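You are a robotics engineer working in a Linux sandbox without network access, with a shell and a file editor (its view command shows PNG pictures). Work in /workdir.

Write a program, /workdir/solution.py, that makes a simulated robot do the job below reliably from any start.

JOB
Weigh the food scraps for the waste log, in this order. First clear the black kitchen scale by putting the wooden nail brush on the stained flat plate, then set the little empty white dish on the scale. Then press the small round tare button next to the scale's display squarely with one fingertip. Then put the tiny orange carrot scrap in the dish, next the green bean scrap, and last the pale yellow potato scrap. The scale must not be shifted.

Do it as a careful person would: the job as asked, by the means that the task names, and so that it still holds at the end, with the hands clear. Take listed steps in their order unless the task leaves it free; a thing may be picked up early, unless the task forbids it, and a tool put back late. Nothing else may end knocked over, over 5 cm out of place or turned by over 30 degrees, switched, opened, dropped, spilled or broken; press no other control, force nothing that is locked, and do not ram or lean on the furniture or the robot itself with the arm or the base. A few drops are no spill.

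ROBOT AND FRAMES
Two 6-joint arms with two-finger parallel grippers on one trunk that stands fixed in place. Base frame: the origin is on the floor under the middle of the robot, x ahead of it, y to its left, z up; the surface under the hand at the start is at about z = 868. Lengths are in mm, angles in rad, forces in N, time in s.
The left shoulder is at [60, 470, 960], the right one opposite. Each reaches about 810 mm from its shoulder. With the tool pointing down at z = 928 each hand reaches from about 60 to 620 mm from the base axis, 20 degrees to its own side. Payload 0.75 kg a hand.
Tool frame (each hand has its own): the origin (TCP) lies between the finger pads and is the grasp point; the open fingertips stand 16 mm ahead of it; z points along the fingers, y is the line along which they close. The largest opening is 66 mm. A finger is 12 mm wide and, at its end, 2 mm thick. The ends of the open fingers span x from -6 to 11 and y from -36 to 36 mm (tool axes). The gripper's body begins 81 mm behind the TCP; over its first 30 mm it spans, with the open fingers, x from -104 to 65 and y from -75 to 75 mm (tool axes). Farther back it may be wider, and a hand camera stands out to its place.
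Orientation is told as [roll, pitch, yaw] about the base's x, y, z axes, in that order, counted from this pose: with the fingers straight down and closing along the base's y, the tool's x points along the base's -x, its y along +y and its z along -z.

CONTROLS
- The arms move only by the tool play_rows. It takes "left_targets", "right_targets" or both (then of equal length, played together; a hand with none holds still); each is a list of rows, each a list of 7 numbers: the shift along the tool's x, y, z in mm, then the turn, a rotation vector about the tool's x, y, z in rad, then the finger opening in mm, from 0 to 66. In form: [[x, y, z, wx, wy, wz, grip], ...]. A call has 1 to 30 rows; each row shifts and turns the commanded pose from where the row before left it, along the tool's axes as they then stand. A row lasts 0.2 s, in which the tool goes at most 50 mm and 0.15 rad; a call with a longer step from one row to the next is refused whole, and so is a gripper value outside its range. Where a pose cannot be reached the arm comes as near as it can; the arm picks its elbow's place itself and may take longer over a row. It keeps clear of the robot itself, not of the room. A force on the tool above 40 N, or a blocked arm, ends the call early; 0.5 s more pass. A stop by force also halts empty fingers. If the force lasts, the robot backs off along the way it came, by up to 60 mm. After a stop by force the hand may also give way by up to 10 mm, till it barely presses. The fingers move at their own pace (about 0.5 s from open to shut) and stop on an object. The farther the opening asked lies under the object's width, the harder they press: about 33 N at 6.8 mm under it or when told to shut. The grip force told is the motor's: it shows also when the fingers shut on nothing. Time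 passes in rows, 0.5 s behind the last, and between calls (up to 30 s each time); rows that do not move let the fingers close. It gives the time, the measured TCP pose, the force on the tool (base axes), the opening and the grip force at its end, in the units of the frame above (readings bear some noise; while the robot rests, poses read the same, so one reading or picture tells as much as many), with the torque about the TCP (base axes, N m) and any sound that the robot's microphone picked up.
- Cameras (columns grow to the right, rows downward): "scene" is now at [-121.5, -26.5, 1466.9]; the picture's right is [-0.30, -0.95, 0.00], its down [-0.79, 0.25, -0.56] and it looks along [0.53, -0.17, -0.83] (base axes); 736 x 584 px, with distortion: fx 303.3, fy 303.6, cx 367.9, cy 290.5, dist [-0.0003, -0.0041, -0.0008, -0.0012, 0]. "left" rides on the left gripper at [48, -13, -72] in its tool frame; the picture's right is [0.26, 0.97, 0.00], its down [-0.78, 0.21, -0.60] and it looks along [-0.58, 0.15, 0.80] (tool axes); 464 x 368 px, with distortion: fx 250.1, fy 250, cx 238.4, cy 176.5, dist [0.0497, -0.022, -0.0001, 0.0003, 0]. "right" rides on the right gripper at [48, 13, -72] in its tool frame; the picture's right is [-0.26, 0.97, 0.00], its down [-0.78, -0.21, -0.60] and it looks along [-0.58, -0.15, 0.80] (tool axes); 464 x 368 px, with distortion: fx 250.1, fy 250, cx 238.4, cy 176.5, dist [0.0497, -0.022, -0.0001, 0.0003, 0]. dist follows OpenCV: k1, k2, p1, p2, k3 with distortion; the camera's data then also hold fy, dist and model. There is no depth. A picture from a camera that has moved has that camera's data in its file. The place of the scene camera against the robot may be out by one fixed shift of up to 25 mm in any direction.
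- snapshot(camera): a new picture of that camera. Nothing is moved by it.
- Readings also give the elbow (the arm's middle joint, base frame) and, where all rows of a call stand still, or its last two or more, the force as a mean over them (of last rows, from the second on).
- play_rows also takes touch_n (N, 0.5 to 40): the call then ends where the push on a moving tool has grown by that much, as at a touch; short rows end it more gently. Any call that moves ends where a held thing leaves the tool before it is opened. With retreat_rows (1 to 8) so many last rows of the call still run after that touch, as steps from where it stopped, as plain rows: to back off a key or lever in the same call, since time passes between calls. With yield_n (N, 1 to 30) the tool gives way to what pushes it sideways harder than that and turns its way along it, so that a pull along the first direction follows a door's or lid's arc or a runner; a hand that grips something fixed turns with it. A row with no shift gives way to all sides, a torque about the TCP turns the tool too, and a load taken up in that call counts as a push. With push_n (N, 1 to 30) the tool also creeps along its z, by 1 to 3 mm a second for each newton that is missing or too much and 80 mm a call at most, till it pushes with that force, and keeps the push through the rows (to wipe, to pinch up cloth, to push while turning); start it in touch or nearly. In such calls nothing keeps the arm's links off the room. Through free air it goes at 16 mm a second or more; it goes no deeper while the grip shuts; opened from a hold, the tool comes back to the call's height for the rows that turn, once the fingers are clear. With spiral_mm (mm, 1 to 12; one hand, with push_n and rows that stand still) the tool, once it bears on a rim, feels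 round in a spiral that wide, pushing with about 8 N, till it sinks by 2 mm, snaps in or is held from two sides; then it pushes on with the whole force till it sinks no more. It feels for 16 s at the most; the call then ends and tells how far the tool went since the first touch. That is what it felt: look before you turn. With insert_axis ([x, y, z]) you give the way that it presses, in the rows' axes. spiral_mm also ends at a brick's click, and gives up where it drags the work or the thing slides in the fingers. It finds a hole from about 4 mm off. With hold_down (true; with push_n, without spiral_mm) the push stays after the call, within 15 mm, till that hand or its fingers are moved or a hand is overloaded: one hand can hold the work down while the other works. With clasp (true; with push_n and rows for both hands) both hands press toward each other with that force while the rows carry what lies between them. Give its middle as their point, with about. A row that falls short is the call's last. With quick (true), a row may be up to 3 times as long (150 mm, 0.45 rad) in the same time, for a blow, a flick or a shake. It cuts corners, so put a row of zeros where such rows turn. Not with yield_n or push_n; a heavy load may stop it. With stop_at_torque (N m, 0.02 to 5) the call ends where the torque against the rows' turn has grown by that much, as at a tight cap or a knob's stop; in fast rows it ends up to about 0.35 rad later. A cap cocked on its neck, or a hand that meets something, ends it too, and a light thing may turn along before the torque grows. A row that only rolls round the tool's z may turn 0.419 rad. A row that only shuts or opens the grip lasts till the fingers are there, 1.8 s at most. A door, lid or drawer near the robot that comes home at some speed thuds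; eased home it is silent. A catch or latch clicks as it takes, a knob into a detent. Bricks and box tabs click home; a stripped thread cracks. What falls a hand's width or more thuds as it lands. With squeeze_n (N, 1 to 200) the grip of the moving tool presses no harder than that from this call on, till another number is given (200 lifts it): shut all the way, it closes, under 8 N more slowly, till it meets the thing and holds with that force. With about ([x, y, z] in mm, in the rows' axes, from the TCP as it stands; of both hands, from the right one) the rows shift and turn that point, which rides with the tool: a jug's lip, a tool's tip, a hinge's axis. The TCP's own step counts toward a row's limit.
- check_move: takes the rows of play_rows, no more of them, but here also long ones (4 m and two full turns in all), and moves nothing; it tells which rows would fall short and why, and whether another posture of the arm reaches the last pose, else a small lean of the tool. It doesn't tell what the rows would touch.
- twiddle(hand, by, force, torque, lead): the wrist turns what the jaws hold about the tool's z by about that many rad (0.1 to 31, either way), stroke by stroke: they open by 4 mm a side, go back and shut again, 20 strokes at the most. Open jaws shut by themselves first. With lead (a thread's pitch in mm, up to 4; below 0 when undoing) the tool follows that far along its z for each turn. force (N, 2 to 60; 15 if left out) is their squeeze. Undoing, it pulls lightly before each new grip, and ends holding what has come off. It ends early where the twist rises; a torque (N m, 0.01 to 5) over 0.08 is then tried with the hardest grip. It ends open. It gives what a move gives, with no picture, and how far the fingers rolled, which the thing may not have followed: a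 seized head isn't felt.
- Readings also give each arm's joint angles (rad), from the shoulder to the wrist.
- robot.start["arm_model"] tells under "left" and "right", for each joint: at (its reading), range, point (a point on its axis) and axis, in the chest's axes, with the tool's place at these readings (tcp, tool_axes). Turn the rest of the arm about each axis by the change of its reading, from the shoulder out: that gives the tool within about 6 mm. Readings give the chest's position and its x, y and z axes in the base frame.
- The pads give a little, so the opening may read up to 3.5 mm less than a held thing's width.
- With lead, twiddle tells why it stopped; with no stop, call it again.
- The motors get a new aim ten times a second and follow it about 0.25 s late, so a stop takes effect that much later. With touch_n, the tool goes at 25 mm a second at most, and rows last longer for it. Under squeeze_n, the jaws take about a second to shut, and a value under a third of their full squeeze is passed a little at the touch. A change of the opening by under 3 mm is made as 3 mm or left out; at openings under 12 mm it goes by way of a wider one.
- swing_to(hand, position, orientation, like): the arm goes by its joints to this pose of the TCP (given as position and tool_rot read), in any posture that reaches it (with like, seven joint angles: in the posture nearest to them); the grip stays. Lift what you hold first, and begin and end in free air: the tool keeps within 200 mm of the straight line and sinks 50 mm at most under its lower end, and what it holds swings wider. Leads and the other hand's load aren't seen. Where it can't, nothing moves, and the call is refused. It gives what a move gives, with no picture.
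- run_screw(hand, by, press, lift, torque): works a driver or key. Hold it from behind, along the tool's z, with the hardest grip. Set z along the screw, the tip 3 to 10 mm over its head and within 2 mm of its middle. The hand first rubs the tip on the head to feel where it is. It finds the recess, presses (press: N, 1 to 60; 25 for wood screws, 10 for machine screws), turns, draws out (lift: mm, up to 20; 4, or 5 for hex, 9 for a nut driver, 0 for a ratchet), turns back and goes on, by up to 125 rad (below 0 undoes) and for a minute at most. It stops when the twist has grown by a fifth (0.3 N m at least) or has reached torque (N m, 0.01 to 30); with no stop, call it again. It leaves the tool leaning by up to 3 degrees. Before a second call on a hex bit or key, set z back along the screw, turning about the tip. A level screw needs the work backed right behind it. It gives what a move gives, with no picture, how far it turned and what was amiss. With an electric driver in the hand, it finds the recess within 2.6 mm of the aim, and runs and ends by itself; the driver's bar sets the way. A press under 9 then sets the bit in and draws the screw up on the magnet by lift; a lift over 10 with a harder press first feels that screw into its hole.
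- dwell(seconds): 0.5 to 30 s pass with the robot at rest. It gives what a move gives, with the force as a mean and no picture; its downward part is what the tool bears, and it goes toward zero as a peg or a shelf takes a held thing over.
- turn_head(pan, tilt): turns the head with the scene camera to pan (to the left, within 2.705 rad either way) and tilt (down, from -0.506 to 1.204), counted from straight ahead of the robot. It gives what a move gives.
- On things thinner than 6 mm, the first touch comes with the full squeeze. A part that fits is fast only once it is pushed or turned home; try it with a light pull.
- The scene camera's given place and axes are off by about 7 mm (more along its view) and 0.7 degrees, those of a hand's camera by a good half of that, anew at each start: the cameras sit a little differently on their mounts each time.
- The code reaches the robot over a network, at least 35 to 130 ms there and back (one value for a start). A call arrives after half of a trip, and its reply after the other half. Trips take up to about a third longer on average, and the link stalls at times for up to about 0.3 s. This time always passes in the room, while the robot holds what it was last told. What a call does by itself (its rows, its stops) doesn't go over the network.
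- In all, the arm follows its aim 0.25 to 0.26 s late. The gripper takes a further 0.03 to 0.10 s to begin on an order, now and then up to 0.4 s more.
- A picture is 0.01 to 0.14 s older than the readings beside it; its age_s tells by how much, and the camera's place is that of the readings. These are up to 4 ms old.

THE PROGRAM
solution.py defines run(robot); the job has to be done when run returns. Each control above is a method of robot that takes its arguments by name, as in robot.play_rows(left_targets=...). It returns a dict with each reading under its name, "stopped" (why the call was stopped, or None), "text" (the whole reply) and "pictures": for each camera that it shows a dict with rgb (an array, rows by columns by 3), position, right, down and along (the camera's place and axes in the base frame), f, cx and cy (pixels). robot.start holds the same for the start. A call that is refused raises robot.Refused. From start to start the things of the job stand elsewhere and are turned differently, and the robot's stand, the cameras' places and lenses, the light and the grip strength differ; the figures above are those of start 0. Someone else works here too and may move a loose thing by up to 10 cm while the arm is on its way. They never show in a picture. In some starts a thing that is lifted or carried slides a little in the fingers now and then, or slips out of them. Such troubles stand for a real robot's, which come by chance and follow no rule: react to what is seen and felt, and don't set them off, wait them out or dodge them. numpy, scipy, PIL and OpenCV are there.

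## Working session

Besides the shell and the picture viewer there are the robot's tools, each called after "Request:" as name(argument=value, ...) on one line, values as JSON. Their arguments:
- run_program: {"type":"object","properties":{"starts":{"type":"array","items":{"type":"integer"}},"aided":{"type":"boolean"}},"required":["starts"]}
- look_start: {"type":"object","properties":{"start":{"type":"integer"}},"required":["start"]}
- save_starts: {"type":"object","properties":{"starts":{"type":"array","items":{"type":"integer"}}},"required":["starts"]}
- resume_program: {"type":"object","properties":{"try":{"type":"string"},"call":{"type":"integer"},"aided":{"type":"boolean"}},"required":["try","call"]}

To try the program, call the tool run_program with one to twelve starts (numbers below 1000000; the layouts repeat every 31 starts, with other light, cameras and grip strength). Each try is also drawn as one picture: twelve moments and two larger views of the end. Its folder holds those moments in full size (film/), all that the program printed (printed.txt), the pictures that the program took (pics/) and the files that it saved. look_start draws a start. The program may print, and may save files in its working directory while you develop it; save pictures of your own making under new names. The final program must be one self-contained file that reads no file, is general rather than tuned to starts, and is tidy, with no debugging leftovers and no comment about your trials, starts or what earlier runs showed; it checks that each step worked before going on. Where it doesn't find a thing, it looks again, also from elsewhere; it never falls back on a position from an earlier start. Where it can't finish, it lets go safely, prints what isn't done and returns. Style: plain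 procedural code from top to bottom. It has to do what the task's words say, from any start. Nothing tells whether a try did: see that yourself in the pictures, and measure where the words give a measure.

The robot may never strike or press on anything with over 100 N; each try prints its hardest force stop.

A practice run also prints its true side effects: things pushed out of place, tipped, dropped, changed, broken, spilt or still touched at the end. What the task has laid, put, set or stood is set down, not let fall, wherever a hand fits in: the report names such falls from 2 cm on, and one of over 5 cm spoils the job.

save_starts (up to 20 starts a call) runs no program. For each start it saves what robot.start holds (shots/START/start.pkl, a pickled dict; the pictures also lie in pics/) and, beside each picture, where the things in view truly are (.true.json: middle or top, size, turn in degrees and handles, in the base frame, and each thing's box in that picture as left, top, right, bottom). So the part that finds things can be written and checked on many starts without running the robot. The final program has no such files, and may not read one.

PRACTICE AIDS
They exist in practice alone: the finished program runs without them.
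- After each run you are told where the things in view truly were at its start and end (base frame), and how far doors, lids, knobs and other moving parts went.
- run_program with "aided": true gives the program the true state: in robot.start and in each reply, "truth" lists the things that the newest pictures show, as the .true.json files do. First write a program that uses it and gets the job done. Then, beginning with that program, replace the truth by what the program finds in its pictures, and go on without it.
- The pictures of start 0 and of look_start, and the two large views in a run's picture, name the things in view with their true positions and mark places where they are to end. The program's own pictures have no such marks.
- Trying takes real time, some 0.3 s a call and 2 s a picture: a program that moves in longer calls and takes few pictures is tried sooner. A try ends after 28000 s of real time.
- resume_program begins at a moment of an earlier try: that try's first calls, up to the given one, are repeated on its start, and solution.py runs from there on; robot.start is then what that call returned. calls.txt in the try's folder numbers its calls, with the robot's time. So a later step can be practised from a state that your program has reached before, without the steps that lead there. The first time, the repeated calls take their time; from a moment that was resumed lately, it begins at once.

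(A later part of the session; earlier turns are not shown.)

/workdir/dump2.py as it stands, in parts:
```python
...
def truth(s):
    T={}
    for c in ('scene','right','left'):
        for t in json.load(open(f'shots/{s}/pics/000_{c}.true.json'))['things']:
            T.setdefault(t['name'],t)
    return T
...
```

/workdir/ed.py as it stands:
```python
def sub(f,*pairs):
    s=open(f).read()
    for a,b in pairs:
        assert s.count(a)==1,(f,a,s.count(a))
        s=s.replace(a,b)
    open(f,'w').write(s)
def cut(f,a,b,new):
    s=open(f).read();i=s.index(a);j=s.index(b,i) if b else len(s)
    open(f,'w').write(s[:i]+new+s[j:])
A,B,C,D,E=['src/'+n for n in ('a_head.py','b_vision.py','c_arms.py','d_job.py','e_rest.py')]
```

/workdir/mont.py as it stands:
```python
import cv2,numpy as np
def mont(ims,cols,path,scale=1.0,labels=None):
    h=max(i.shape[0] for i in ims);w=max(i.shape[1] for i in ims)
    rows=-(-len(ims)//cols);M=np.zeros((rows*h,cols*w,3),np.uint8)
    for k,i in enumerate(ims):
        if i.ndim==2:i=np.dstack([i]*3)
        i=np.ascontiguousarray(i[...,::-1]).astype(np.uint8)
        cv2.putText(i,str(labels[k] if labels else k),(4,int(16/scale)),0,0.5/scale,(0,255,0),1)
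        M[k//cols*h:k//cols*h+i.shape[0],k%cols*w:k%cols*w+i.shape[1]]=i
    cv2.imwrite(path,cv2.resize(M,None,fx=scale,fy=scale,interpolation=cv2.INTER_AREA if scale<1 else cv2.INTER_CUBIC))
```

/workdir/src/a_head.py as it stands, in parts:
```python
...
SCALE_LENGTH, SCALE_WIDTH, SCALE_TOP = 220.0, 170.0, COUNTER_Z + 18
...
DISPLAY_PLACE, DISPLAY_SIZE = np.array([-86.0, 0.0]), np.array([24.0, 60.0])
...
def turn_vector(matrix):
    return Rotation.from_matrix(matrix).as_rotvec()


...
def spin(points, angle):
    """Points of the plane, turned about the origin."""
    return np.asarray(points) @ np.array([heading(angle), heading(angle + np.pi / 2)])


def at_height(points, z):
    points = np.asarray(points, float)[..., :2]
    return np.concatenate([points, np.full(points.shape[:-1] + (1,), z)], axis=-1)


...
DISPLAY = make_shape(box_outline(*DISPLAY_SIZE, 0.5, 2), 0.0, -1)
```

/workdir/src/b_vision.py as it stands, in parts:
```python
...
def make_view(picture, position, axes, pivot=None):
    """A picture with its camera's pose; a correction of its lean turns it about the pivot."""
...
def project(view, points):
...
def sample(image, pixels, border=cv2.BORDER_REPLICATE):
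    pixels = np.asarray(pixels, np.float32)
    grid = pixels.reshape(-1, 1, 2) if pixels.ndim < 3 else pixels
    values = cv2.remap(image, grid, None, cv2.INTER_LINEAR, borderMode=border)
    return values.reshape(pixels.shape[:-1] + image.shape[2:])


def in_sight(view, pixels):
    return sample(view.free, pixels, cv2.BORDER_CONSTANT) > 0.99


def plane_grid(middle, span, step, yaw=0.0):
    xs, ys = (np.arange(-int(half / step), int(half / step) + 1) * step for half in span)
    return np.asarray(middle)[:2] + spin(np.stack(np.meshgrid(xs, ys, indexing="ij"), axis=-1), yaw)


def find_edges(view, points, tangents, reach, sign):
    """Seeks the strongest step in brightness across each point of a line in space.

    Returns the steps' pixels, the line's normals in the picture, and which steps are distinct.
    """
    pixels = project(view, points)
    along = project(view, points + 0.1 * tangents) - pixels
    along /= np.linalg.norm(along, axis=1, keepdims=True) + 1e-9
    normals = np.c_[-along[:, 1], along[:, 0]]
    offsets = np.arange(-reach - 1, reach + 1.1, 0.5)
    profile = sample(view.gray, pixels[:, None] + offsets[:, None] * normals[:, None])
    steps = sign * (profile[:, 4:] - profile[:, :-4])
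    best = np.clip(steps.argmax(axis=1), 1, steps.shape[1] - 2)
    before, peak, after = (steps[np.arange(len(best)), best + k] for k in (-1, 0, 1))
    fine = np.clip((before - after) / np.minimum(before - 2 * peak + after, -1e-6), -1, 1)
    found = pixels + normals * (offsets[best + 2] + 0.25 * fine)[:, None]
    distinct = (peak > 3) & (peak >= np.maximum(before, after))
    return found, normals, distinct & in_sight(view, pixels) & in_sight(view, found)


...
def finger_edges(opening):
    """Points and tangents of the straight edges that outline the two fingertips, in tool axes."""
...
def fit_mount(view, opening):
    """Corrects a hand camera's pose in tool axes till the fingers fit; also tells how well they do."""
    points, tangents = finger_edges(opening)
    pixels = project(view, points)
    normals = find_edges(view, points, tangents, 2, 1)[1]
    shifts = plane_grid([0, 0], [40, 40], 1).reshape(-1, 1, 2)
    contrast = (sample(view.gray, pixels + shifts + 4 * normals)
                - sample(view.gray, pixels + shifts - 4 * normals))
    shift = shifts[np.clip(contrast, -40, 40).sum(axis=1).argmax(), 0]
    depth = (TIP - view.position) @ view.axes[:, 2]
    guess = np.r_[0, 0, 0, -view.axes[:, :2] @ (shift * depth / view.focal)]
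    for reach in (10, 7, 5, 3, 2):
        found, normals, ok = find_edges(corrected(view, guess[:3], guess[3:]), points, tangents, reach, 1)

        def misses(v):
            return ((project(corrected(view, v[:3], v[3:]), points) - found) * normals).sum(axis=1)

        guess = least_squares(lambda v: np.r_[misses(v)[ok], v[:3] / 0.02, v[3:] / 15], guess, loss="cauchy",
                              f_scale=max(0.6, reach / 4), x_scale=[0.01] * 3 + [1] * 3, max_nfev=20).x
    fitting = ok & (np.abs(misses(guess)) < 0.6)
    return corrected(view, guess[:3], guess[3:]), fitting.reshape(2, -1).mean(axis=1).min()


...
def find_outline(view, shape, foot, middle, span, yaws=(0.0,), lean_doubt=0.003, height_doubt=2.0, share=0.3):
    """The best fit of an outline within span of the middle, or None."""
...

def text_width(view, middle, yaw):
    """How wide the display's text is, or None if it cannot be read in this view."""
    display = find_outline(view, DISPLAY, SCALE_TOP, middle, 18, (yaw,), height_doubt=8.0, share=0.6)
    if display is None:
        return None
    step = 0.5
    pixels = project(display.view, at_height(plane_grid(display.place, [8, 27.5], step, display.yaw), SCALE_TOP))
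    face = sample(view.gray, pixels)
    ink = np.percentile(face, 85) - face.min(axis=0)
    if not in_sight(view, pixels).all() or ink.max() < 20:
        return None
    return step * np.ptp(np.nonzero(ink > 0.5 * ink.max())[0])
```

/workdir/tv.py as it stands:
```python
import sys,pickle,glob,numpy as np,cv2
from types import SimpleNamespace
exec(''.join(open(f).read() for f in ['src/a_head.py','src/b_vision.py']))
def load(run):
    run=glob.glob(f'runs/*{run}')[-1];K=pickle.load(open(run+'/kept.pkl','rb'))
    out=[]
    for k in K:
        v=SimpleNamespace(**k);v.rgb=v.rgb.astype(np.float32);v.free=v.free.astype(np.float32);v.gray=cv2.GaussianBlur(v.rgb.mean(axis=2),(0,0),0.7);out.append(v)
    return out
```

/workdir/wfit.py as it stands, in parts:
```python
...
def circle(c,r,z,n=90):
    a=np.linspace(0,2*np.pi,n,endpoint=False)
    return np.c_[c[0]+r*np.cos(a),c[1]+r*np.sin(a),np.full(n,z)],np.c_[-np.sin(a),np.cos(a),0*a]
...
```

```bash
cd /workdir && python3 brief.py 015; grep -v '^2' runs/015_start10/log.txt | sed -n '/dish plan/,$p' | cut -c1-200 | head -70; grep -v '^2' runs/015_start15/log.txt | cut -c1-200
```

```text
015_start10 BP left [-90.6 40. ] | bg 35.20 | DP left | carried t2 | set t1 | #94 heard: click | text 42.00 | #117 heard: click | text 40.00 | #141 heard: click | text 40.00 | #163 heard: click | text 41.50 | #189 heard: click | text 36.50 | #212 heard: click | text 36.50

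015_start11 BP left [-89.7 40. ] | bg 35.00 | DP left | carried t3 | set t4 | #98 heard: click | text 28.50 | SP r sl0./10. room 17.83 | zf -1.88 | off [1.4 0.9] [1.4 0.7] | pinch 16.40 | SP r sl0./10. room 20.00 | zf -0.22 | off [-0.1 1.2] [-0.5 0.9] | pinch 9.20 | SP r sl0./0. room 117.10 | zf 0.79 | off [ 0.8 -1.2] [ 1. -1.4] | pinch 9.60

015_start13 BP left [-75. 30.] | bg 35.30 | DP left | carried t5 | set t0 | #99 heard: click | text 28.00 | SP r sl0./20. room 29.00 | zf -5.45 | off [-1.7 -0.5] [-1.7 -1. ] | pinch 9.20 | SP r sl0./10. room 24.33 | zf -0.13 | off [1.3 0.2] [1.1 0.2] | pinch 8.60 | SP r sl0./20. room 44.78 | zf 0.30 | off [ 1.5 -0.5] [ 0.6 -0.4] | pinch 9.90 | #228 SLIP z947.9 | SP l sl20./0. room 2.67 | zf -3.99 | off [-6. 0.1] [-5.6 0.4] | zf 0.38 | off [-0.5 -0.6] [ 0.1 -0.1] | pinch 10.20

015_start14 BP left [-86.2 20. ] | bg 35.10 | DP left | carried t8 | set t0 | #100 heard: click | text 28.50 | SP r sl0./20. room 22.00 | zf -2.46 | off [-0.5 1.4] [-0.7 0.9] | pinch 9.90 | SP r sl0./10. room 25.77 | zf -1.12 | off [0.4 1.9] [0.6 1.5] | pinch 9.10 | SP r sl-20./20. room 7.14 | zf -1.30 | off [ 2.1 -0.2] [ 2.2 -0.7] | pinch 0.00 | SP r sl0./20. room 25.68 | zf 1.35 | off [ 0.3 -2.2] [-0.4 -1.8] | pinch 10.20

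015_start15 

015_start16 BP left [-89.8 35. ] | bg 35.00 | DP left | carried t1 | set t3 | #101 heard: click | text 28.50 | SP r sl0./20. room 6.99 | zf -2.34 | off [0.8 0.4] [0.9 1. ] | pinch 10.20 | SP r sl0./10. room 13.20 | zf 0.58 | off [1.3 0.8] [1. 1.] | pinch 10.80 | SP r sl0./20. room 20.00 | zf -0.29 | off [ 0.2 -0.2] [ 0.1 -0.1] | pinch 9.90

015_start17 BP left [-89.1 40. ] | bg 35.00 | #26 SLIP z939.9 | BP left [-81.9 40. ] | bg 35.00 | DP left | carried t18 | #80 SLIP z932.8 | set t0 | #99 heard: click | text 28.00 | SP r sl0./20. room 37.40 | zf -3.72 | off [ 1.4 -1.1] [ 1.4 -1.2] | pinch 9.20 | SP r sl0./20. room 20.00 | zf -0.19 | off [ 1.6 -3.2] [ 1.4 -3.1] | pinch 25.40 | SP r sl0./20. room 20.00 | zf 0.10 | off [ 2.5 -3.1] [ 2.4 -2.7] | pinch 9.90 | #228 SLIP z947.2 | SP r sl20./20. room -3.70 | zf -10.18 | off [-11.5 2.9] [-12.2 7.4] | zf 1.08 | off [ 1.4 -2.5] [-4.7 -3.7] | pinch 0.00 | DP left | carried t1 | set t0 | SP r sl20./20. room 1.31 | zf -7.09 | SP r sl20./20. room 3.24 | #392 notouch | SP r sl20./20. room 2.90 | #423 notouch | SP r sl20./20. room 3.13 | #457 notouch | SP r sl20./20. room 4.31 | #489 notouch | SP r sl20./20. room 4.12 | #521 notouch | SP r sl20./20. room 4.36 | #553 notouch

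015_start6 BP left [-102.6 30. ] | bg 35.00 | DP left | carried t3 | set t3 | #100 heard: click | text 28.00 | SP r sl0./20. room 14.00 | zf -1.20 | off [0.8 1.3] [0.7 1.8] | pinch 10.10 | SP r sl0./20. room 39.00 | zf 0.78 | off [ 0.2 -0.4] [-0. -0.6] | pinch 9.30 | SP r sl0./20. room 25.28 | zf -0.39 | off [ 0.3 -2.6] [ 0.2 -2.6] | pinch 10.20

0 #44 80s dish plan left -33.00 176.14 
1 #46 88s moved left travel [277.6 328.7 996.8] err [-0.1  1.9  1.3] [-0.4 -0.  -0.1] tries 1 
1 #47 88s pic 15 left take_dish 
0 #47 88s dish seen (e[0.6 0.6] 0.52) 
0 #47 88s adopt left q 0.96 share 0.52 lean [0.2 0.6 0. ] shift [ 8.4 20.2  0.6] vs truth [0.3 0.8 0.6] dyaw -0.03 
1 #48 91s moved left take_dish [322.4 337.9 934.4] err [-0.9 -0.5 -1.3] [-0.4  0.1  0.2] tries 1 
1 #49 91s pic 16 left take_dish 
0 #49 91s dish still ([ 0.2 -0.9] 0.31) 
1 #50 94s moved left take_dish [335.7 329.2 903.2] err [-2.3  0.4 -2.4] [-0.2  0.4  0.4] tries 1 
0 #52 96s no touch left 898.43 steps [0.2 2.2] 
1 #53 96s pic 17 left take_dish 
0 #54 97s dish grip 8.00 [ 1.5  4.  -1.2] 
1 #55 100s moved left rise [333.3 328.9 948. ] err [-1.9  1.  -2.4] [ 0.1  0.3 -0.2] tries 1 
1 #56 105s moved left carry [320.8 100.1 948. ] err [ 0.5  1.6 -0.6] [0.1 0.  0.5] tries 1 
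1 #57 105s pic 18 left put_dish 
1 #58 105s pic 19 scene put_dish 
0 #58 105s dish carried [344.0, 23.0, 931.0] tilt 2 z [913.0, 949.0] 
1 #59 107s moved left set_down [321.2 101.7 930. ] err [-1.9  1.1 -1.5] [ 0.4  0.3 -0.1] tries 1 
0 #74 120s touch left at 915.8 in 925.03 913.03 steps [0.3 1.  0.9 0.2 0.6 0.4 0.4 0.1] trail 15.43 push 13.50 5.80 
1 #76 120s pic 20 left put_dish 
0 #76 120s dish set [342.0, 22.0, 902.0] tilt 1 z [885.0, 919.0] 
1 #78 124s moved left let_go [307.  121.1 968.5] err [-0.7  1.5  0.9] [ 0.1 -0.2  0.3] tries 1 
1 #79 126s moved left rise [ 306.3  122.6 1018. ] err [-0.6  0.3  0.1] [-0.1 -0.1 -0.1] tries 1 
1 #80 131s moved left park [ 268.3  537.2 1120.5] err [-0.3  2.4 -2.5] [-1.3 -0.1  0.2] tries 1 
1 #81 131s pic 21 scene search 
0 #81 131s dish e[-0.  -0.3] 886.00 off pan 6.02 
1 #82 137s moved right travel [255.5 -47.5 978. ] err [ 2.1 -0.2  0.8] [ 0.2 -0.1  0. ] tries 1 
1 #83 138s moved right travel [255.5 -47.5 970. ] err [0.5 0.3 0. ] [ 0.1 -0.3  0. ] tries 1 
1 #84 138s pic 22 right press_button 
0 #84 138s button score 0.87 
0 #84 138s button e[ 1.9 -6.3] 
1 #85 140s moved right press_button [257.4 -53.9 935. ] err [0.3 0.3 0.5] [ 0.2 -0.1  0. ] tries 1 
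1 #86 140s pic 23 right press_button 
0 #86 140s button score 0.83 
0 #86 140s button e[ 1.9 -6.3] 
1 #87 142s moved right press_button [257.4 -53.9 916. ] err [0.4 0.7 1.5] [ 0.2 -0.1 -0.1] tries 1 
0 #87 142s button off [ 0.4  0.7 12.5] 
0 #94 148s play right 1 [252.1 -74.1 892.7] [0.7 2.2 8.8] [0.4, 1.6, 8.9] 65.80  heard: click
0 #98 151s touch right at 906.2 in 911.00 891.00 steps [1.5 2.2 0.7 0.8 0.5 0.4 0.1 0.4] trail 13.40 push 17.70 6.00 
0 #99 152s pressed [0.6 1.7 1.1] 18.90 
1 #100 152s pic 24 right press_button 
0 #100 152s button now 2.00 
1 #101 155s moved right press_button [257.4 -53.9 950. ] err [ 1.  -0.   0.3] [ 0.4 -0.2 -0.2] tries 1 
1 #102 157s moved right rise [258.5 -53.9 978. ] err [ 0.1  0.7 -1.2] [0. 0. 0.] tries 1 
1 #103 158s moved right travel [247.1  41.5 978. ] err [ 1.5 -0.2  0.6] [ 0.3 -0.1  0. ] tries 1 
1 #104 160s moved right travel [247.1  41.5 953. ] err [ 0.2  0.4 -1.8] [-0.3 -0.   0. ] tries 1 
1 #105 160s pic 25 right reads_zero 
0 #105 160s text 42.00 
1 #106 162s moved right rise [247.3  42.  978. ] err [-0.7  1.3  0.7] [ 0.1 -0.1  0. ] tries 1 
1 #107 164s moved right travel [241.9 -46.1 978. ] err [-0.2  0.  -1.2] [ 0.  -0.1  0.1] tries 1 
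1 #108 165s moved right travel [241.9 -46.1 970. ] err [1.  0.7 0.2] [ 0.1  0.  -0.3] tries 1 
1 #109 165s pic 26 right press_button 
0 #109 165s button score 0.93 
0 #109 165s button e[ 2.7 -4.7] 
1 #110 167s moved right press_button [244.7 -50.9 935. ] err [ 1.1 -0.9  0.8] [ 0.5 -0.2  0. ] tries 1 
1 #111 167s pic 27 right press_button 
0 #111 167s button score 0.93 
0 #111 167s button e[ 2.7 -5.5] 
1 #112 169s moved right press_button [244.7 -51.7 916. ] err [ 1.  -0.3 -1.5] [ 0.2 -0.1  0.3] tries 1 
0 #112 169s button off [ 1.  -0.3  9.5] 
0 #117 174s play right 1 [238.6 -72.1 894.5] [2.  0.9 6.6] [-0.8, -3.0, 4.7] 66.00  heard: click
0 #120 176s touch right at 906.6 in 911.00 891.00 steps [ 1.5  1.3  1.8  1.3  1.4  0.5 -0.   0.1] trail 10.53 push 12.40 4.70 
0 #121 177s pressed [1.1 0.  1.2] 18.50 
1 #122 177s pic 28 right press_button 
0 #122 177s button now 2.00 
1 #123 180s moved right press_button [244.7 -51.7 950. ] err [0.7 0.4 0.2] [-0.  -0.4 -0.1] tries 1 
1 #124 182s moved right rise [245.5 -51.3 978. ] err [ 0.1  0.7 -0.8] [-0. -0.  0.] tries 1 
1 #125 184s moved right travel [247.1  41.5 978. ] err [ 1.1  0.5 -0.5] [ 0.  -0.  -0.1] tries 1 
1 #126 185s moved right travel [247.1  41.5 953. ] err [0.4 0.6 0.3] [ 0.1 -0.1 -0.1] tries 1 
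1 #127 185s pic 29 right reads_zero 
1 #1 5s moved left park [ 259.9  517.  1120. ] err [-0.6  3.2 -2.8] [-1.1 -0.1 -0. ] tries 1 
1 #2 9s moved right park [ 259.9 -517.  1120. ] err [ 0.4 -1.5 -3.6] [1.  0.1 0.1] tries 1 
1 #4 11s pic 0 scene map_scale 
0 #4 11s scale [331.7 -24.1] -14.82 -13.50 0.88 
1 #5 11s pic 1 scene get_ready 
1 #6 16s moved left travel [361.7 205.9 998. ] err [-1.1  1.1  2.5] [-0.6  0.1  0.2] tries 1 
0 #7 16s mount left 0.14 [-7.3  6.  -8.6] [ 4.9  1.4 -0.4] 
1 #8 18s moved left travel [421.7 175.9 978. ] err [ 2.2  0.7 -1.8] [-0.3  0.2  0.3] tries 1 
0 #9 18s mount left 0.22 [-7.5  5.8 -7.1] [ 4.4  1.4 -0.3] 
1 #10 20s moved left travel [331.7 265.9 978. ] err [-0.7  0.6  1.6] [-0.4  0.4  0.3] tries 1 
0 #11 20s mount left 0.31 [-7.3  6.9 -3. ] [3.9 0.9 0.5] 
1 #12 22s moved left travel [ 451.7  245.9 1018. ] err [ 0.3  0.7 -0.6] [-0.7  0.5  0.3] tries 1 
0 #13 22s mount left 0.22 [-7.6  4.5 -5.8] [ 3.7  1.1 -0.7] 
1 #14 26s moved left park [ 259.9  517.  1120. ] err [-1.1  2.4 -1.4] [-1.3 -0.1  0.1] tries 1 
1 #15 26s pic 2 scene run 
1 #15 26s END {'nail brush': ([360.0, -45.0, 903.0], 0), 'used plate': ([591.0, -65.0, 878.0], 0), 'tablet dish': ([416.0, 175.0, 883.0], 0), 'kitchen scale pan': (None, None), 'kitchen scale tare but
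```

```bash
cd /workdir && ls runs/015_start15/pics runs/015_start10/pics | head -40; python3 - <<'EOF'
from tv import *
from mont import mont
import glob
ims=[];lab=[]
for f in sorted(glob.glob('runs/015_start15/pics/*left.png')): ims.append(cv2.imread(f)[...,::-1]);lab.append(f[-13:])
K=load('015_start10')
for i in (21,22,24,25,29,33,37,45): 
    if i<len(K): 
        im=K[i].rgb if K[i].cam!='scene' else K[i].rgb[70:438,136:600]
        ims.append(im.astype(np.uint8));lab.append(f'10:{i} {K[i].fn}')
mont(ims[-12:],4,'v/a.png',1.0,lab[-12:])
EOF
```

```text
runs/015_start10/pics:
000_left.json
000_left.png
000_right.json
000_right.png
000_scene.json
000_scene.png
005_scene.json
005_scene.png
006_scene.json
006_scene.png
008_left.json
008_left.png
011_left.json
011_left.png
015_right.json
015_right.png
018_right.json
018_right.png
021_scene.json
021_scene.png
022_scene.json
022_scene.png
025_left.json
025_left.png
027_left.json
027_left.png
029_left.json
029_left.png
035_scene.json
035_scene.png
036_left.json
036_left.png
046_left.json
046_left.png
053_scene.json
053_scene.png
054_scene.json
054_scene.png
055_scene.json
```

View /workdir/v/a.png

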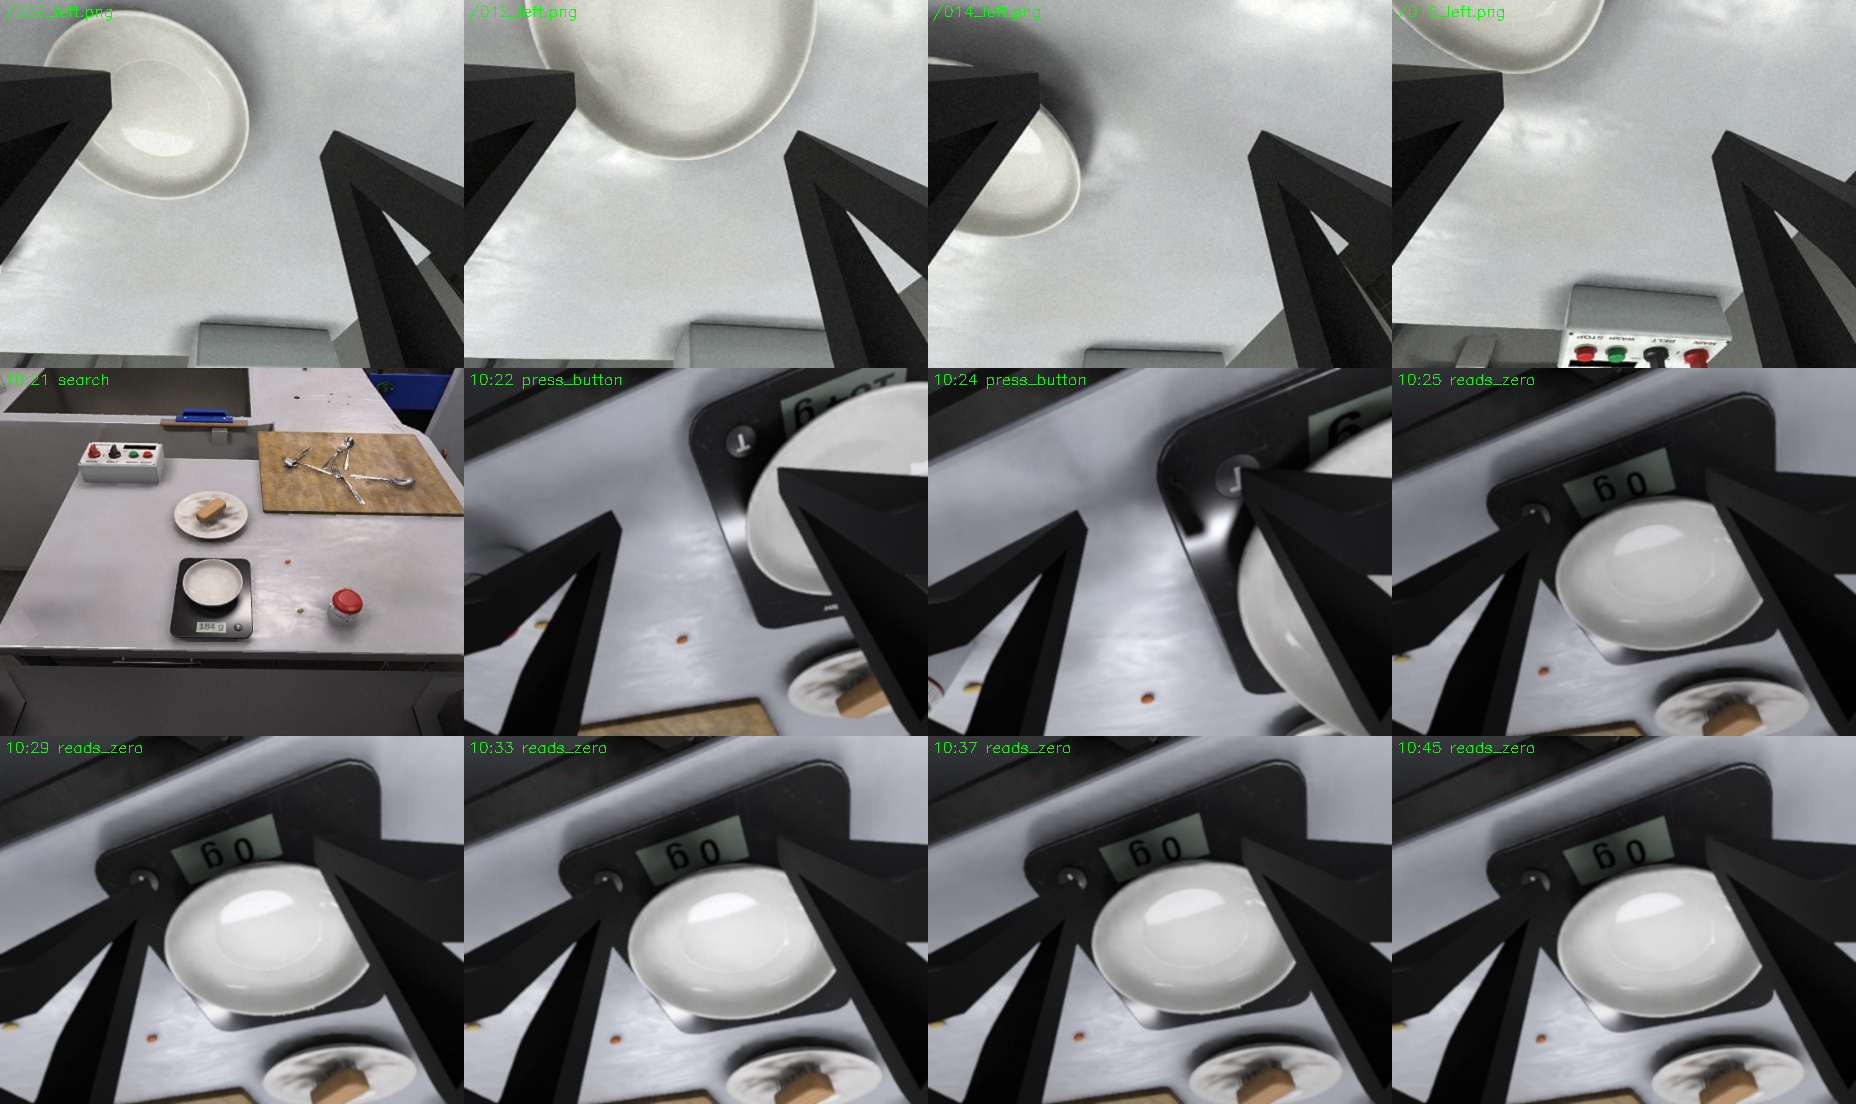

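```bash
cd /workdir && cat > t_mount.py <<'EOF'
from tv import *
import json
from mont import mont
np.set_printoptions(precision=1,suppress=True,linewidth=200)
def pic(f):
    d=json.load(open(f[:-3]+'json'));d['rgb']=cv2.imread(f)[...,::-1].copy();return d
def told(hand):
    s=1 if hand=='right' else -1
    ax=np.c_[[-0.26*s,0.97,0],[-0.78,-0.21*s,-0.6],[-0.58,-0.15*s,0.8]]
    return np.array([48,13*s,-72.]),Rotation.from_matrix(ax).as_matrix()
if __name__=='__main__':
    ims=[]
    for f in ['runs/015_start15/pics/009_left.png','runs/015_start15/pics/012_left.png']:
        p=pic(f);v=make_view(p,*told('left'))
        w,q=fit_mount(v,66.);print(q,w.position-v.position,np.degrees(turn_vector(w.axes@v.axes.T)))
        im=p['rgb'].copy();pts,_=finger_edges(66.)
        for vv,c in((v,(255,0,0)),(w,(0,255,0))):
            for x in project(vv,pts): cv2.circle(im,tuple(int(a) for a in x),1,c,-1)
        ims.append(im)
    mont(ims,2,'v/a.png',2.0)
EOF
python3 t_mount.py; grep -h "mount" runs/01[2-5]*/log.txt | cut -d' ' -f5- | tr '\n' ';'
```

```text
0.1388888888888889 [ -8.    3.4 -10.3] [ 4.1  1.5 -0.7]
0.25 [-8.4  4.6 -8.5] [ 4.3  1.5 -0.4]
left 0.97 [-3.2 -3.6  2.1] [ 0.4 -0.5 -0.1] ;right 1.00 [ 1.4  3.7 -2.1] [ 0.3 -0.3  0.5] ;left 1.00 [-0.1  2.3 -1.9] [-0.4 -0.4 -0.1] ;right 1.00 [ 0.5  6.7 -3.8] [ 0.  -0.4 -0.3] ;left 0.97 [-3.6  4.6  3. ] [-0.2 -0.1 -0.2] ;right 1.00 [2.2 0.4 0.1] [-0.  -0.1 -0.1] ;left 1.00 [-1.4 -6.2 -3.5] [ 0.2 -0.5 -0.5] ;right 1.00 [3.4 1.6 0.7] [0.1 0.2 0.4] ;left 1.00 [-3.1 -1.3  3.2] [-0.2 -0.3 -0.1] ;right 0.94 [-1.2 -1.9  3.9] [ 0.1 -0.2  0.1] ;left 0.97 [-3.1 -3.5  2.1] [ 0.4 -0.6 -0.1] ;right 1.00 [ 1.4  3.8 -2. ] [ 0.4 -0.3  0.5] ;left 1.00 [-1.3  3.3  4. ] [-0.3 -0.2 -0.1] ;right 1.00 [-1.5  3.   6.1] [-0.2 -0.1 -0.4] ;left 1.00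 [2.3 1.5 3.1] [-0.1 -0.2 -0.3] ;right 1.00 [0.8 0.8 0.3] [ 0.  -0.1  0.3] ;left 1.00 [ 0.4 -3.2  2.3] [ 0.2 -0.5 -0. ] ;right 1.00 [0.3 1.8 0.1] [ 0.3 -0.2  0. ] ;left 1.00 [-8.6  2.2 10.1] [-0.  -0.2 -0.1] ;right 1.00 [ 2.4 -1.3 -3.1] [ 0.1 -0.1 -0.5] ;left 0.97 [-1.4 -0.7  0.8] [ 0.3 -0.4 -0.2] ;right 1.00 [-1.4  0.4 -0.3] [ 0.  -0.5  0.2] ;left 1.00 [-1.3  3.3  4. ] [-0.3 -0.2 -0.1] ;right 1.00 [-1.5  3.   6.1] [-0.2 -0.1 -0.4] ;left 1.00 [-1.  -0.8  1.5] [-0.3 -0.2 -0.3] ;right 1.00 [ 2.9 -1.5 -6.7] [ 0.1 -0.3  0.1] ;left 1.00 [ 1.1  2.  -1.2] [-0.3  0.2 -0.5] ;right 1.00 [-2.   0.4 -2.2] [ 0.4 -0.1  0.3] ;left 1.00 [-0.6  0.6  0.5] [ 0.1 -0.6  0. ] ;right 1.00 [-0.2  2.5 -1.2] [-0.1 -0.4  0.1] ;left 1.00 [0.4 3.6 5.8] [-0.4 -0.3 -0.3] ;right 1.00 [ 2.1  0.2 -1.7] [-0.3 -0.5 -0.1] ;left 1.00 [ 5.9 -1.4  0.6] [-0.   0.   0.4] ;right 1.00 [ 3.6 -1.  -3.3] [ 0.2 -0.3  0.1] ;left 1.00 [-8.6  2.2 10.1] [-0.  -0.2 -0.1] ;right 1.00 [ 2.4 -1.3 -3.1] [ 0.1 -0.1 -0.5] ;left 0.14 [-7.3  6.  -8.6] [ 4.9  1.4 -0.4] ;left 0.22 [-7.5  5.8 -7.1] [ 4.4  1.4 -0.3] ;left 0.31 [-7.3  6.9 -3. ] [3.9 0.9 0.5] ;left 0.22 [-7.6  4.5 -5.8] [ 3.7  1.1 -0.7] ;left 1.00 [ 1.8  1.4 -0.8] [-0.3 -0.   0.1] ;right 1.00 [ 0.7 -2.3 -2.5] [0.4 0.1 0.4] ;left 1.00 [-0.4 -4.8 -6.9] [0.2 0.2 0. ] ;right 1.00 [ 0.5 -1.1 -4.1] [ 0.1 -0.1  0. ] ;left 1.00 [-1.2  4.6 -1.9] [-0.4  0.  -0.2] ;right 0.25 [-3.2  2.2 -2.7] [-1.6  0.3  0.4] ;right 0.50 [-3.7  1.9  1.6] [-0.7 -0.2  0.3] ;right 1.00 [-4.9 -0.4  7. ] [-0.2 -0.4 -0.3] ;
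```

View /workdir/v/a.png

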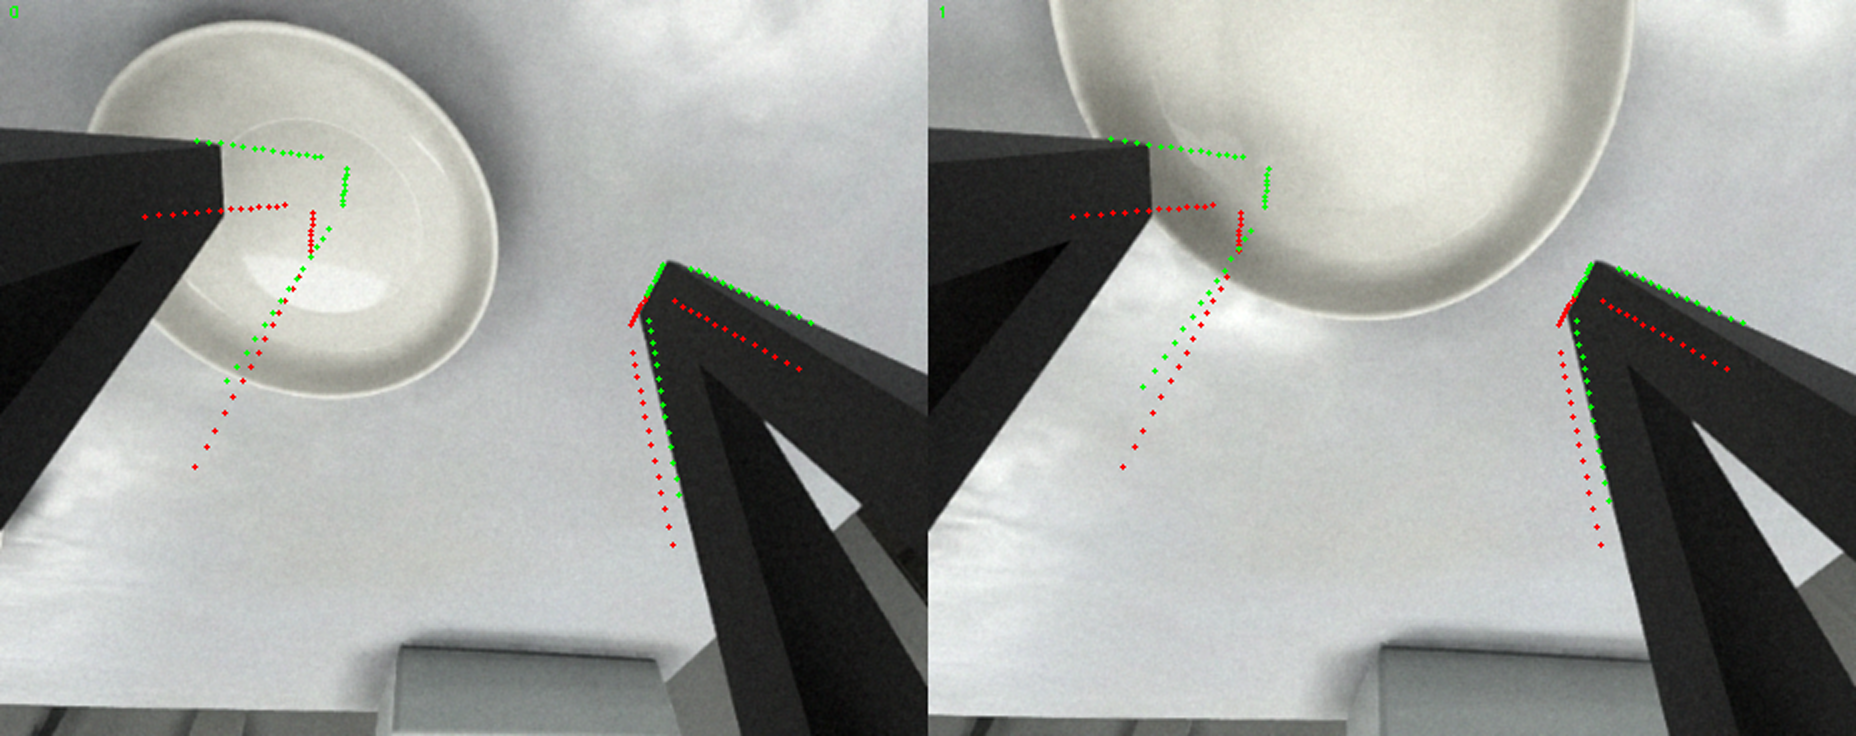

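```bash
cd /workdir && cat > /tmp/e3.py <<'EOF'
from ed import *
cut(B,"    pixels = project(view, points)\n    normals = find_edges(view, points, tangents, 2, 1)[1]","    for reach in (10, 7, 5, 3, 2):",'''    normals = find_edges(view, points, tangents, 2, 1)[1]
    shifts = np.mgrid[-24:25:2, -24:25:2, -24:25:2].reshape(3, -1).T
    pixels = project(view, points - shifts[:, None])
    contrast = sample(view.gray, pixels + 5 * normals) - sample(view.gray, pixels - 5 * normals)
    guess = np.r_[0.0, 0.0, 0.0, shifts[np.clip(contrast, -40, 40).sum(axis=1).argmax()]]
''')
EOF
PYTHONPATH=. python3 /tmp/e3.py; cat > t_mount2.py <<'EOF'
from t_mount import *
import time
for d in sorted(glob.glob('runs/01[2-5]*')):
    o=[]
    for hand in ('left','right'):
        fs=sorted(glob.glob(d+f'/pics/*{hand}.png'))
        for f in fs[1:2]:
            v=make_view(pic(f),*told(hand));t=time.time();w,q=fit_mount(v,66.)
            o.append('%s %.2f %s %s'%(hand[0],q,w.position-v.position,np.degrees(turn_vector(w.axes@v.axes.T))))
    print(d[5:],' | '.join(o))
print(time.time()-t)
qs=[]
for d in sorted(glob.glob('shots/*')):
    for hand in ('left','right'):
        for f in glob.glob(d+f'/pics/*{hand}.png'):
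            v=make_view(pic(f),*told(hand));w,q=fit_mount(v,66.);qs.append((d[6:],hand[0],round(q,2),round(float(np.abs(w.position-v.position).max()))))
print([q for q in qs if q[2]<0.85 or q[3]>9],len(qs))
EOF
python3 t_mount2.py
```

```text
012_start1 l 0.97 [-3.1 -5.1  0.6] [ 0.3 -0.5 -0.2] | r 1.00 [ 1.2  2.7 -2.7] [ 0.5 -0.2  0.3]
012_start2 l 1.00 [-0.2  1.1 -3.6] [-0.6 -0.3  0. ] | r 1.00 [-0.   5.8 -4.4] [ 0.1 -0.3 -0.3]
012_start5 l 0.97 [-4.2  3.2  1.9] [-0.2 -0.1 -0.1] | r 1.00 [ 1.1 -0.2 -0.4] [ 0.2 -0.1 -0.3]
012_start8 l 1.00 [-1.1 -4.3 -5.1] [ 0.1 -0.5 -0.4] | r 1.00 [ 4.4  2.3 -0.3] [0.1 0.2 0.3]
013_start0 l 1.00 [-4.1 -0.6  2. ] [-0.4 -0.3 -0. ] | r 0.94 [-1.3 -1.1  3.3] [ 0.2 -0.2  0.1]
013_start1 l 0.97 [-3.1 -5.   0.7] [ 0.3 -0.5 -0.2] | r 1.00 [ 1.2  2.7 -2.6] [ 0.5 -0.2  0.3]
013_start26 l 1.00 [0.5 2.5 2.6] [-0.4 -0.1  0.1] | r 1.00 [-0.9  1.8  5.5] [-0.1 -0.  -0.4]
013_start7 l 1.00 [ 3.  -0.3  1.8] [-0.1 -0.1 -0.2] | r 1.00 [ 0.5 -0.4  0. ] [0.2 0.  0.2]
014_start12 l 1.00 [-0.3 -1.4  1.1] [ 0.  -0.5  0. ] | r 1.00 [ 0.3  2.5 -0.4] [ 0.3 -0.2 -0.1]
014_start14 l 1.00 [-9.7  1.3  8.7] [-0.3 -0.1 -0. ] | r 1.00 [ 1.5 -1.6 -3.9] [ 0.1  0.  -0.5]
014_start25 l 0.97 [ 0.8 -1.  -0.9] [ 0.2 -0.2 -0.2] | r 1.00 [-0.  -0.7 -1.1] [ 0.1 -0.4  0. ]
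014_start26 l 1.00 [0.5 2.6 2.6] [-0.4 -0.1  0.1] | r 1.00 [-0.9  1.8  5.5] [-0.1 -0.  -0.4]
014_start29 l 1.00 [-1.6 -2.2 -0.2] [-0.4 -0.1 -0.2] | r 1.00 [ 2.5 -2.3 -7.3] [ 0.3 -0.3 -0. ]
014_start3 l 1.00 [ 2.1  0.6 -2.4] [-0.4  0.4 -0.4] | r 1.00 [-1.9 -0.8 -2.9] [0.5 0.1 0.2]
015_start10 l 1.00 [-1.3 -0.1 -0.6] [ 0.  -0.4  0.1] | r 1.00 [-0.8  2.1 -1.9] [-0.1 -0.2  0. ]
015_start11 l 1.00 [2.4 3.1 4.4] [-0.3 -0.2 -0.2] | r 1.00 [ 2.9 -0.8 -2.4] [-0.1 -0.4 -0.2]
015_start13 l 1.00 [ 4.8 -1.1 -0.5] [-0.   0.2  0.4] | r 1.00 [ 3.2 -1.1 -4. ] [ 0.4 -0.1 -0.1]
015_start14 l 1.00 [-9.7  1.4  8.7] [-0.2 -0.1 -0. ] | r 1.00 [ 1.5 -1.6 -3.9] [ 0.1  0.  -0.5]
015_start15 l 0.89 [-12.7   7.5  16.9] [-0.8 -0.3  0. ]
015_start16 l 1.00 [ 0.9  2.2 -1.8] [-0.5  0.1  0.2] | r 1.00 [ 0.5 -1.8 -3. ] [0.4 0.2 0.3]
015_start17 l 1.00 [ 1.5 -3.5 -8.5] [0.  0.3 0.1] | r 1.00 [ 1.6 -1.5 -4.8] [0.1 0.  0. ]
015_start6 l 1.00 [ 0.3  2.6 -3.5] [-0.5  0.1 -0.2] | r 1.00 [-4.9 -1.6  6.1] [-0.1 -0.3 -0.5]
0.2062070369720459
[('10', 'r', np.float64(0.75), 4), ('12', 'l', np.float64(0.64), 1), ('12', 'r', np.float64(0.75), 6), ('13', 'r', np.float64(0.44), 8), ('14', 'l', np.float64(0.97), 10), ('14', 'r', np.float64(0.61), 4), ('15', 'l', np.float64(0.81), 17), ('16', 'r', np.float64(0.75), 7), ('17', 'l', np.float64(0.78), 8), ('17', 'r', np.float64(0.75), 5), ('18', 'l', np.float64(0.75), 6), ('19', 'l', np.float64(0.64), 3), ('2', 'l', np.float64(0.67), 6), ('20', 'r', np.float64(0.81), 2), ('22', 'l', np.float64(0.75), 3), ('22', 'r', np.float64(1.0), 10), ('25', 'l', np.float64(0.78), 1), ('29', 'l', np.float64(0.75), 6), ('3', 'r', np.float64(0.67), 5), ('32', 'r', np.float64(0.69), 8), ('33', 'l', np.float64(0.61), 2), ('34', 'l', np.float64(0.83), 1), ('34', 'r', np.float64(0.78), 1), ('35',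 'r', np.float64(0.81), 3), ('36', 'r', np.float64(0.42), 10), ('38', 'r', np.float64(0.83), 2), ('39', 'l', np.float64(0.75), 2), ('4', 'r', np.float64(0.28), 7), ('5', 'r', np.float64(0.81), 1), ('6', 'r', np.float64(0.78), 6), ('7', 'l', np.float64(0.67), 3), ('7', 'r', np.float64(0.39), 3), ('8', 'l', np.float64(0.83), 5), ('9', 'r', np.float64(0.75), 8)] 80
```

```bash
cd /workdir && cat > /tmp/e4.py <<'EOF'
from ed import *
sub(B,("np.mgrid[-24:25:2, -24:25:2, -24:25:2].reshape(3, -1).T","np.mgrid[-18:19:2, -18:19:2, -40:41:2].reshape(3, -1).T @ view.axes.T"))
cut(B,"def text_width(",None,'''def text_width(view, middle, yaw):
    """How wide the display's text is, or None if it cannot be read in this view."""
    display = find_outline(view, DISPLAY, SCALE_TOP, middle, 18, (yaw,), height_doubt=8.0, share=0.6)
    if display is None:
        return None
    step = 0.5
    pixels = project(display.view, at_height(plane_grid(display.place, [6, 27.5], step, display.yaw), SCALE_TOP))
    face = sample(view.gray, pixels)
    blank = cv2.morphologyEx(face, cv2.MORPH_CLOSE, np.ones((1, 15)), borderType=cv2.BORDER_REPLICATE)
    ink = np.percentile(1 - face / (blank + 1), 85, axis=0)
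    if not in_sight(view, pixels).all() or ink.max() < 0.15:
        return None
    return step * np.ptp(np.nonzero(ink > 0.45 * ink.max())[0])


''')
EOF
PYTHONPATH=. python3 /tmp/e4.py; python3 t_mount2.py | grep -E "start15|start14|start6"; cat > t_text.py <<'EOF'
from tv import *
log=lambda *a,**k:None
for run in sorted(glob.glob('runs/01[1-9]*')):
    try: K=load(run[5:])
    except Exception: continue
    o=[]
    for i,v in enumerate(K):
        if v.fn not in('reads_zero','press_button','register','seen_in_dish') or v.cam=='scene': continue
        t=v.truth['kitchen scale'];yaw=np.radians(t['turn_deg']+90) if 'turn_deg' in t else None
        if yaw is None: print(t);raise SystemExit
        m=np.array(t['centre'][:2])-v.offset[:2]+spin(DISPLAY_PLACE,yaw)
        w=text_width(v,m,yaw)
        if w is not None or v.fn=='reads_zero': o.append(f'{v.fn[:3]} {w}')
    print(run[5:],' '.join(o))
EOF
python3 t_text.py
```

```text
014_start14 l 1.00 [-9.7  1.3  8.7] [-0.3 -0.1 -0. ] | r 1.00 [ 1.5 -1.6 -3.9] [ 0.1  0.  -0.5]
015_start14 l 1.00 [-9.7  1.3  8.7] [-0.3 -0.1 -0. ] | r 1.00 [ 1.5 -1.6 -3.9] [ 0.1  0.  -0.5]
015_start15 l 0.89 [-12.7   7.5  16.9] [-0.8 -0.4  0. ]
015_start6 l 1.00 [ 0.3  2.6 -3.5] [-0.5  0.1 -0.2] | r 1.00 [-4.8 -1.7  6.1] [-0.1 -0.3 -0.5]
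011_start5 
{'name': 'kitchen scale', 'centre': [354.0, -14.0, 877.0], 'size': [170.0, 220.0, 18.0], 'yaw': -76.0, 'tilt': 0, 'foot_top_z': [868.0, 886.0]}
```

```bash
cd /workdir && sed -i "s/turn_deg/yaw/g" t_text.py && python3 t_text.py
```

```text
011_start5 
012_start1 pre 45.0 reg 45.0 reg 45.0 rea 28.0
012_start2 reg 39.5 pre 45.0 reg 45.0 rea 28.5
012_start5 reg 40.0 reg 39.5 reg 44.5 reg 45.0 pre 44.5 reg 45.0 reg 44.5 reg 45.0 rea 28.5
012_start8 pre 45.0 rea None rea 28.0
013_start0 reg 40.0 rea 28.5
013_start1 pre 44.5 rea 28.0
013_start26 pre 45.0 rea 28.5
013_start7 reg 40.0 pre 45.0 rea 28.5
014_start12 rea None rea 28.5 see 28.5 see 28.5 see 28.5 see 27.5
014_start14 reg 53.0 pre 45.0 rea 28.0
014_start25 reg 40.5 rea 28.5
014_start26 pre 45.0 pre 45.0 rea 28.5
014_start29 reg 39.5 pre 45.0 rea 28.5
014_start3 reg 40.0 reg 39.0 rea 28.0
015_start10 reg 34.0 rea 28.0 rea 28.0 rea 28.0 rea 28.0 rea 28.0 rea 28.0
015_start11 reg 54.0 reg 39.0 pre 44.0 rea 28.0
015_start13 pre 44.5 rea 28.0
015_start14 reg 52.5 pre 45.0 rea 28.0
015_start15 
015_start16 reg 40.5 reg 39.5 rea 28.0
015_start17 reg 50.5 reg 52.0 pre 45.0 rea 28.5 see 28.0
015_start6 reg 51.5 reg 40.0 pre 45.0 pre 45.0 rea 28.0
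```

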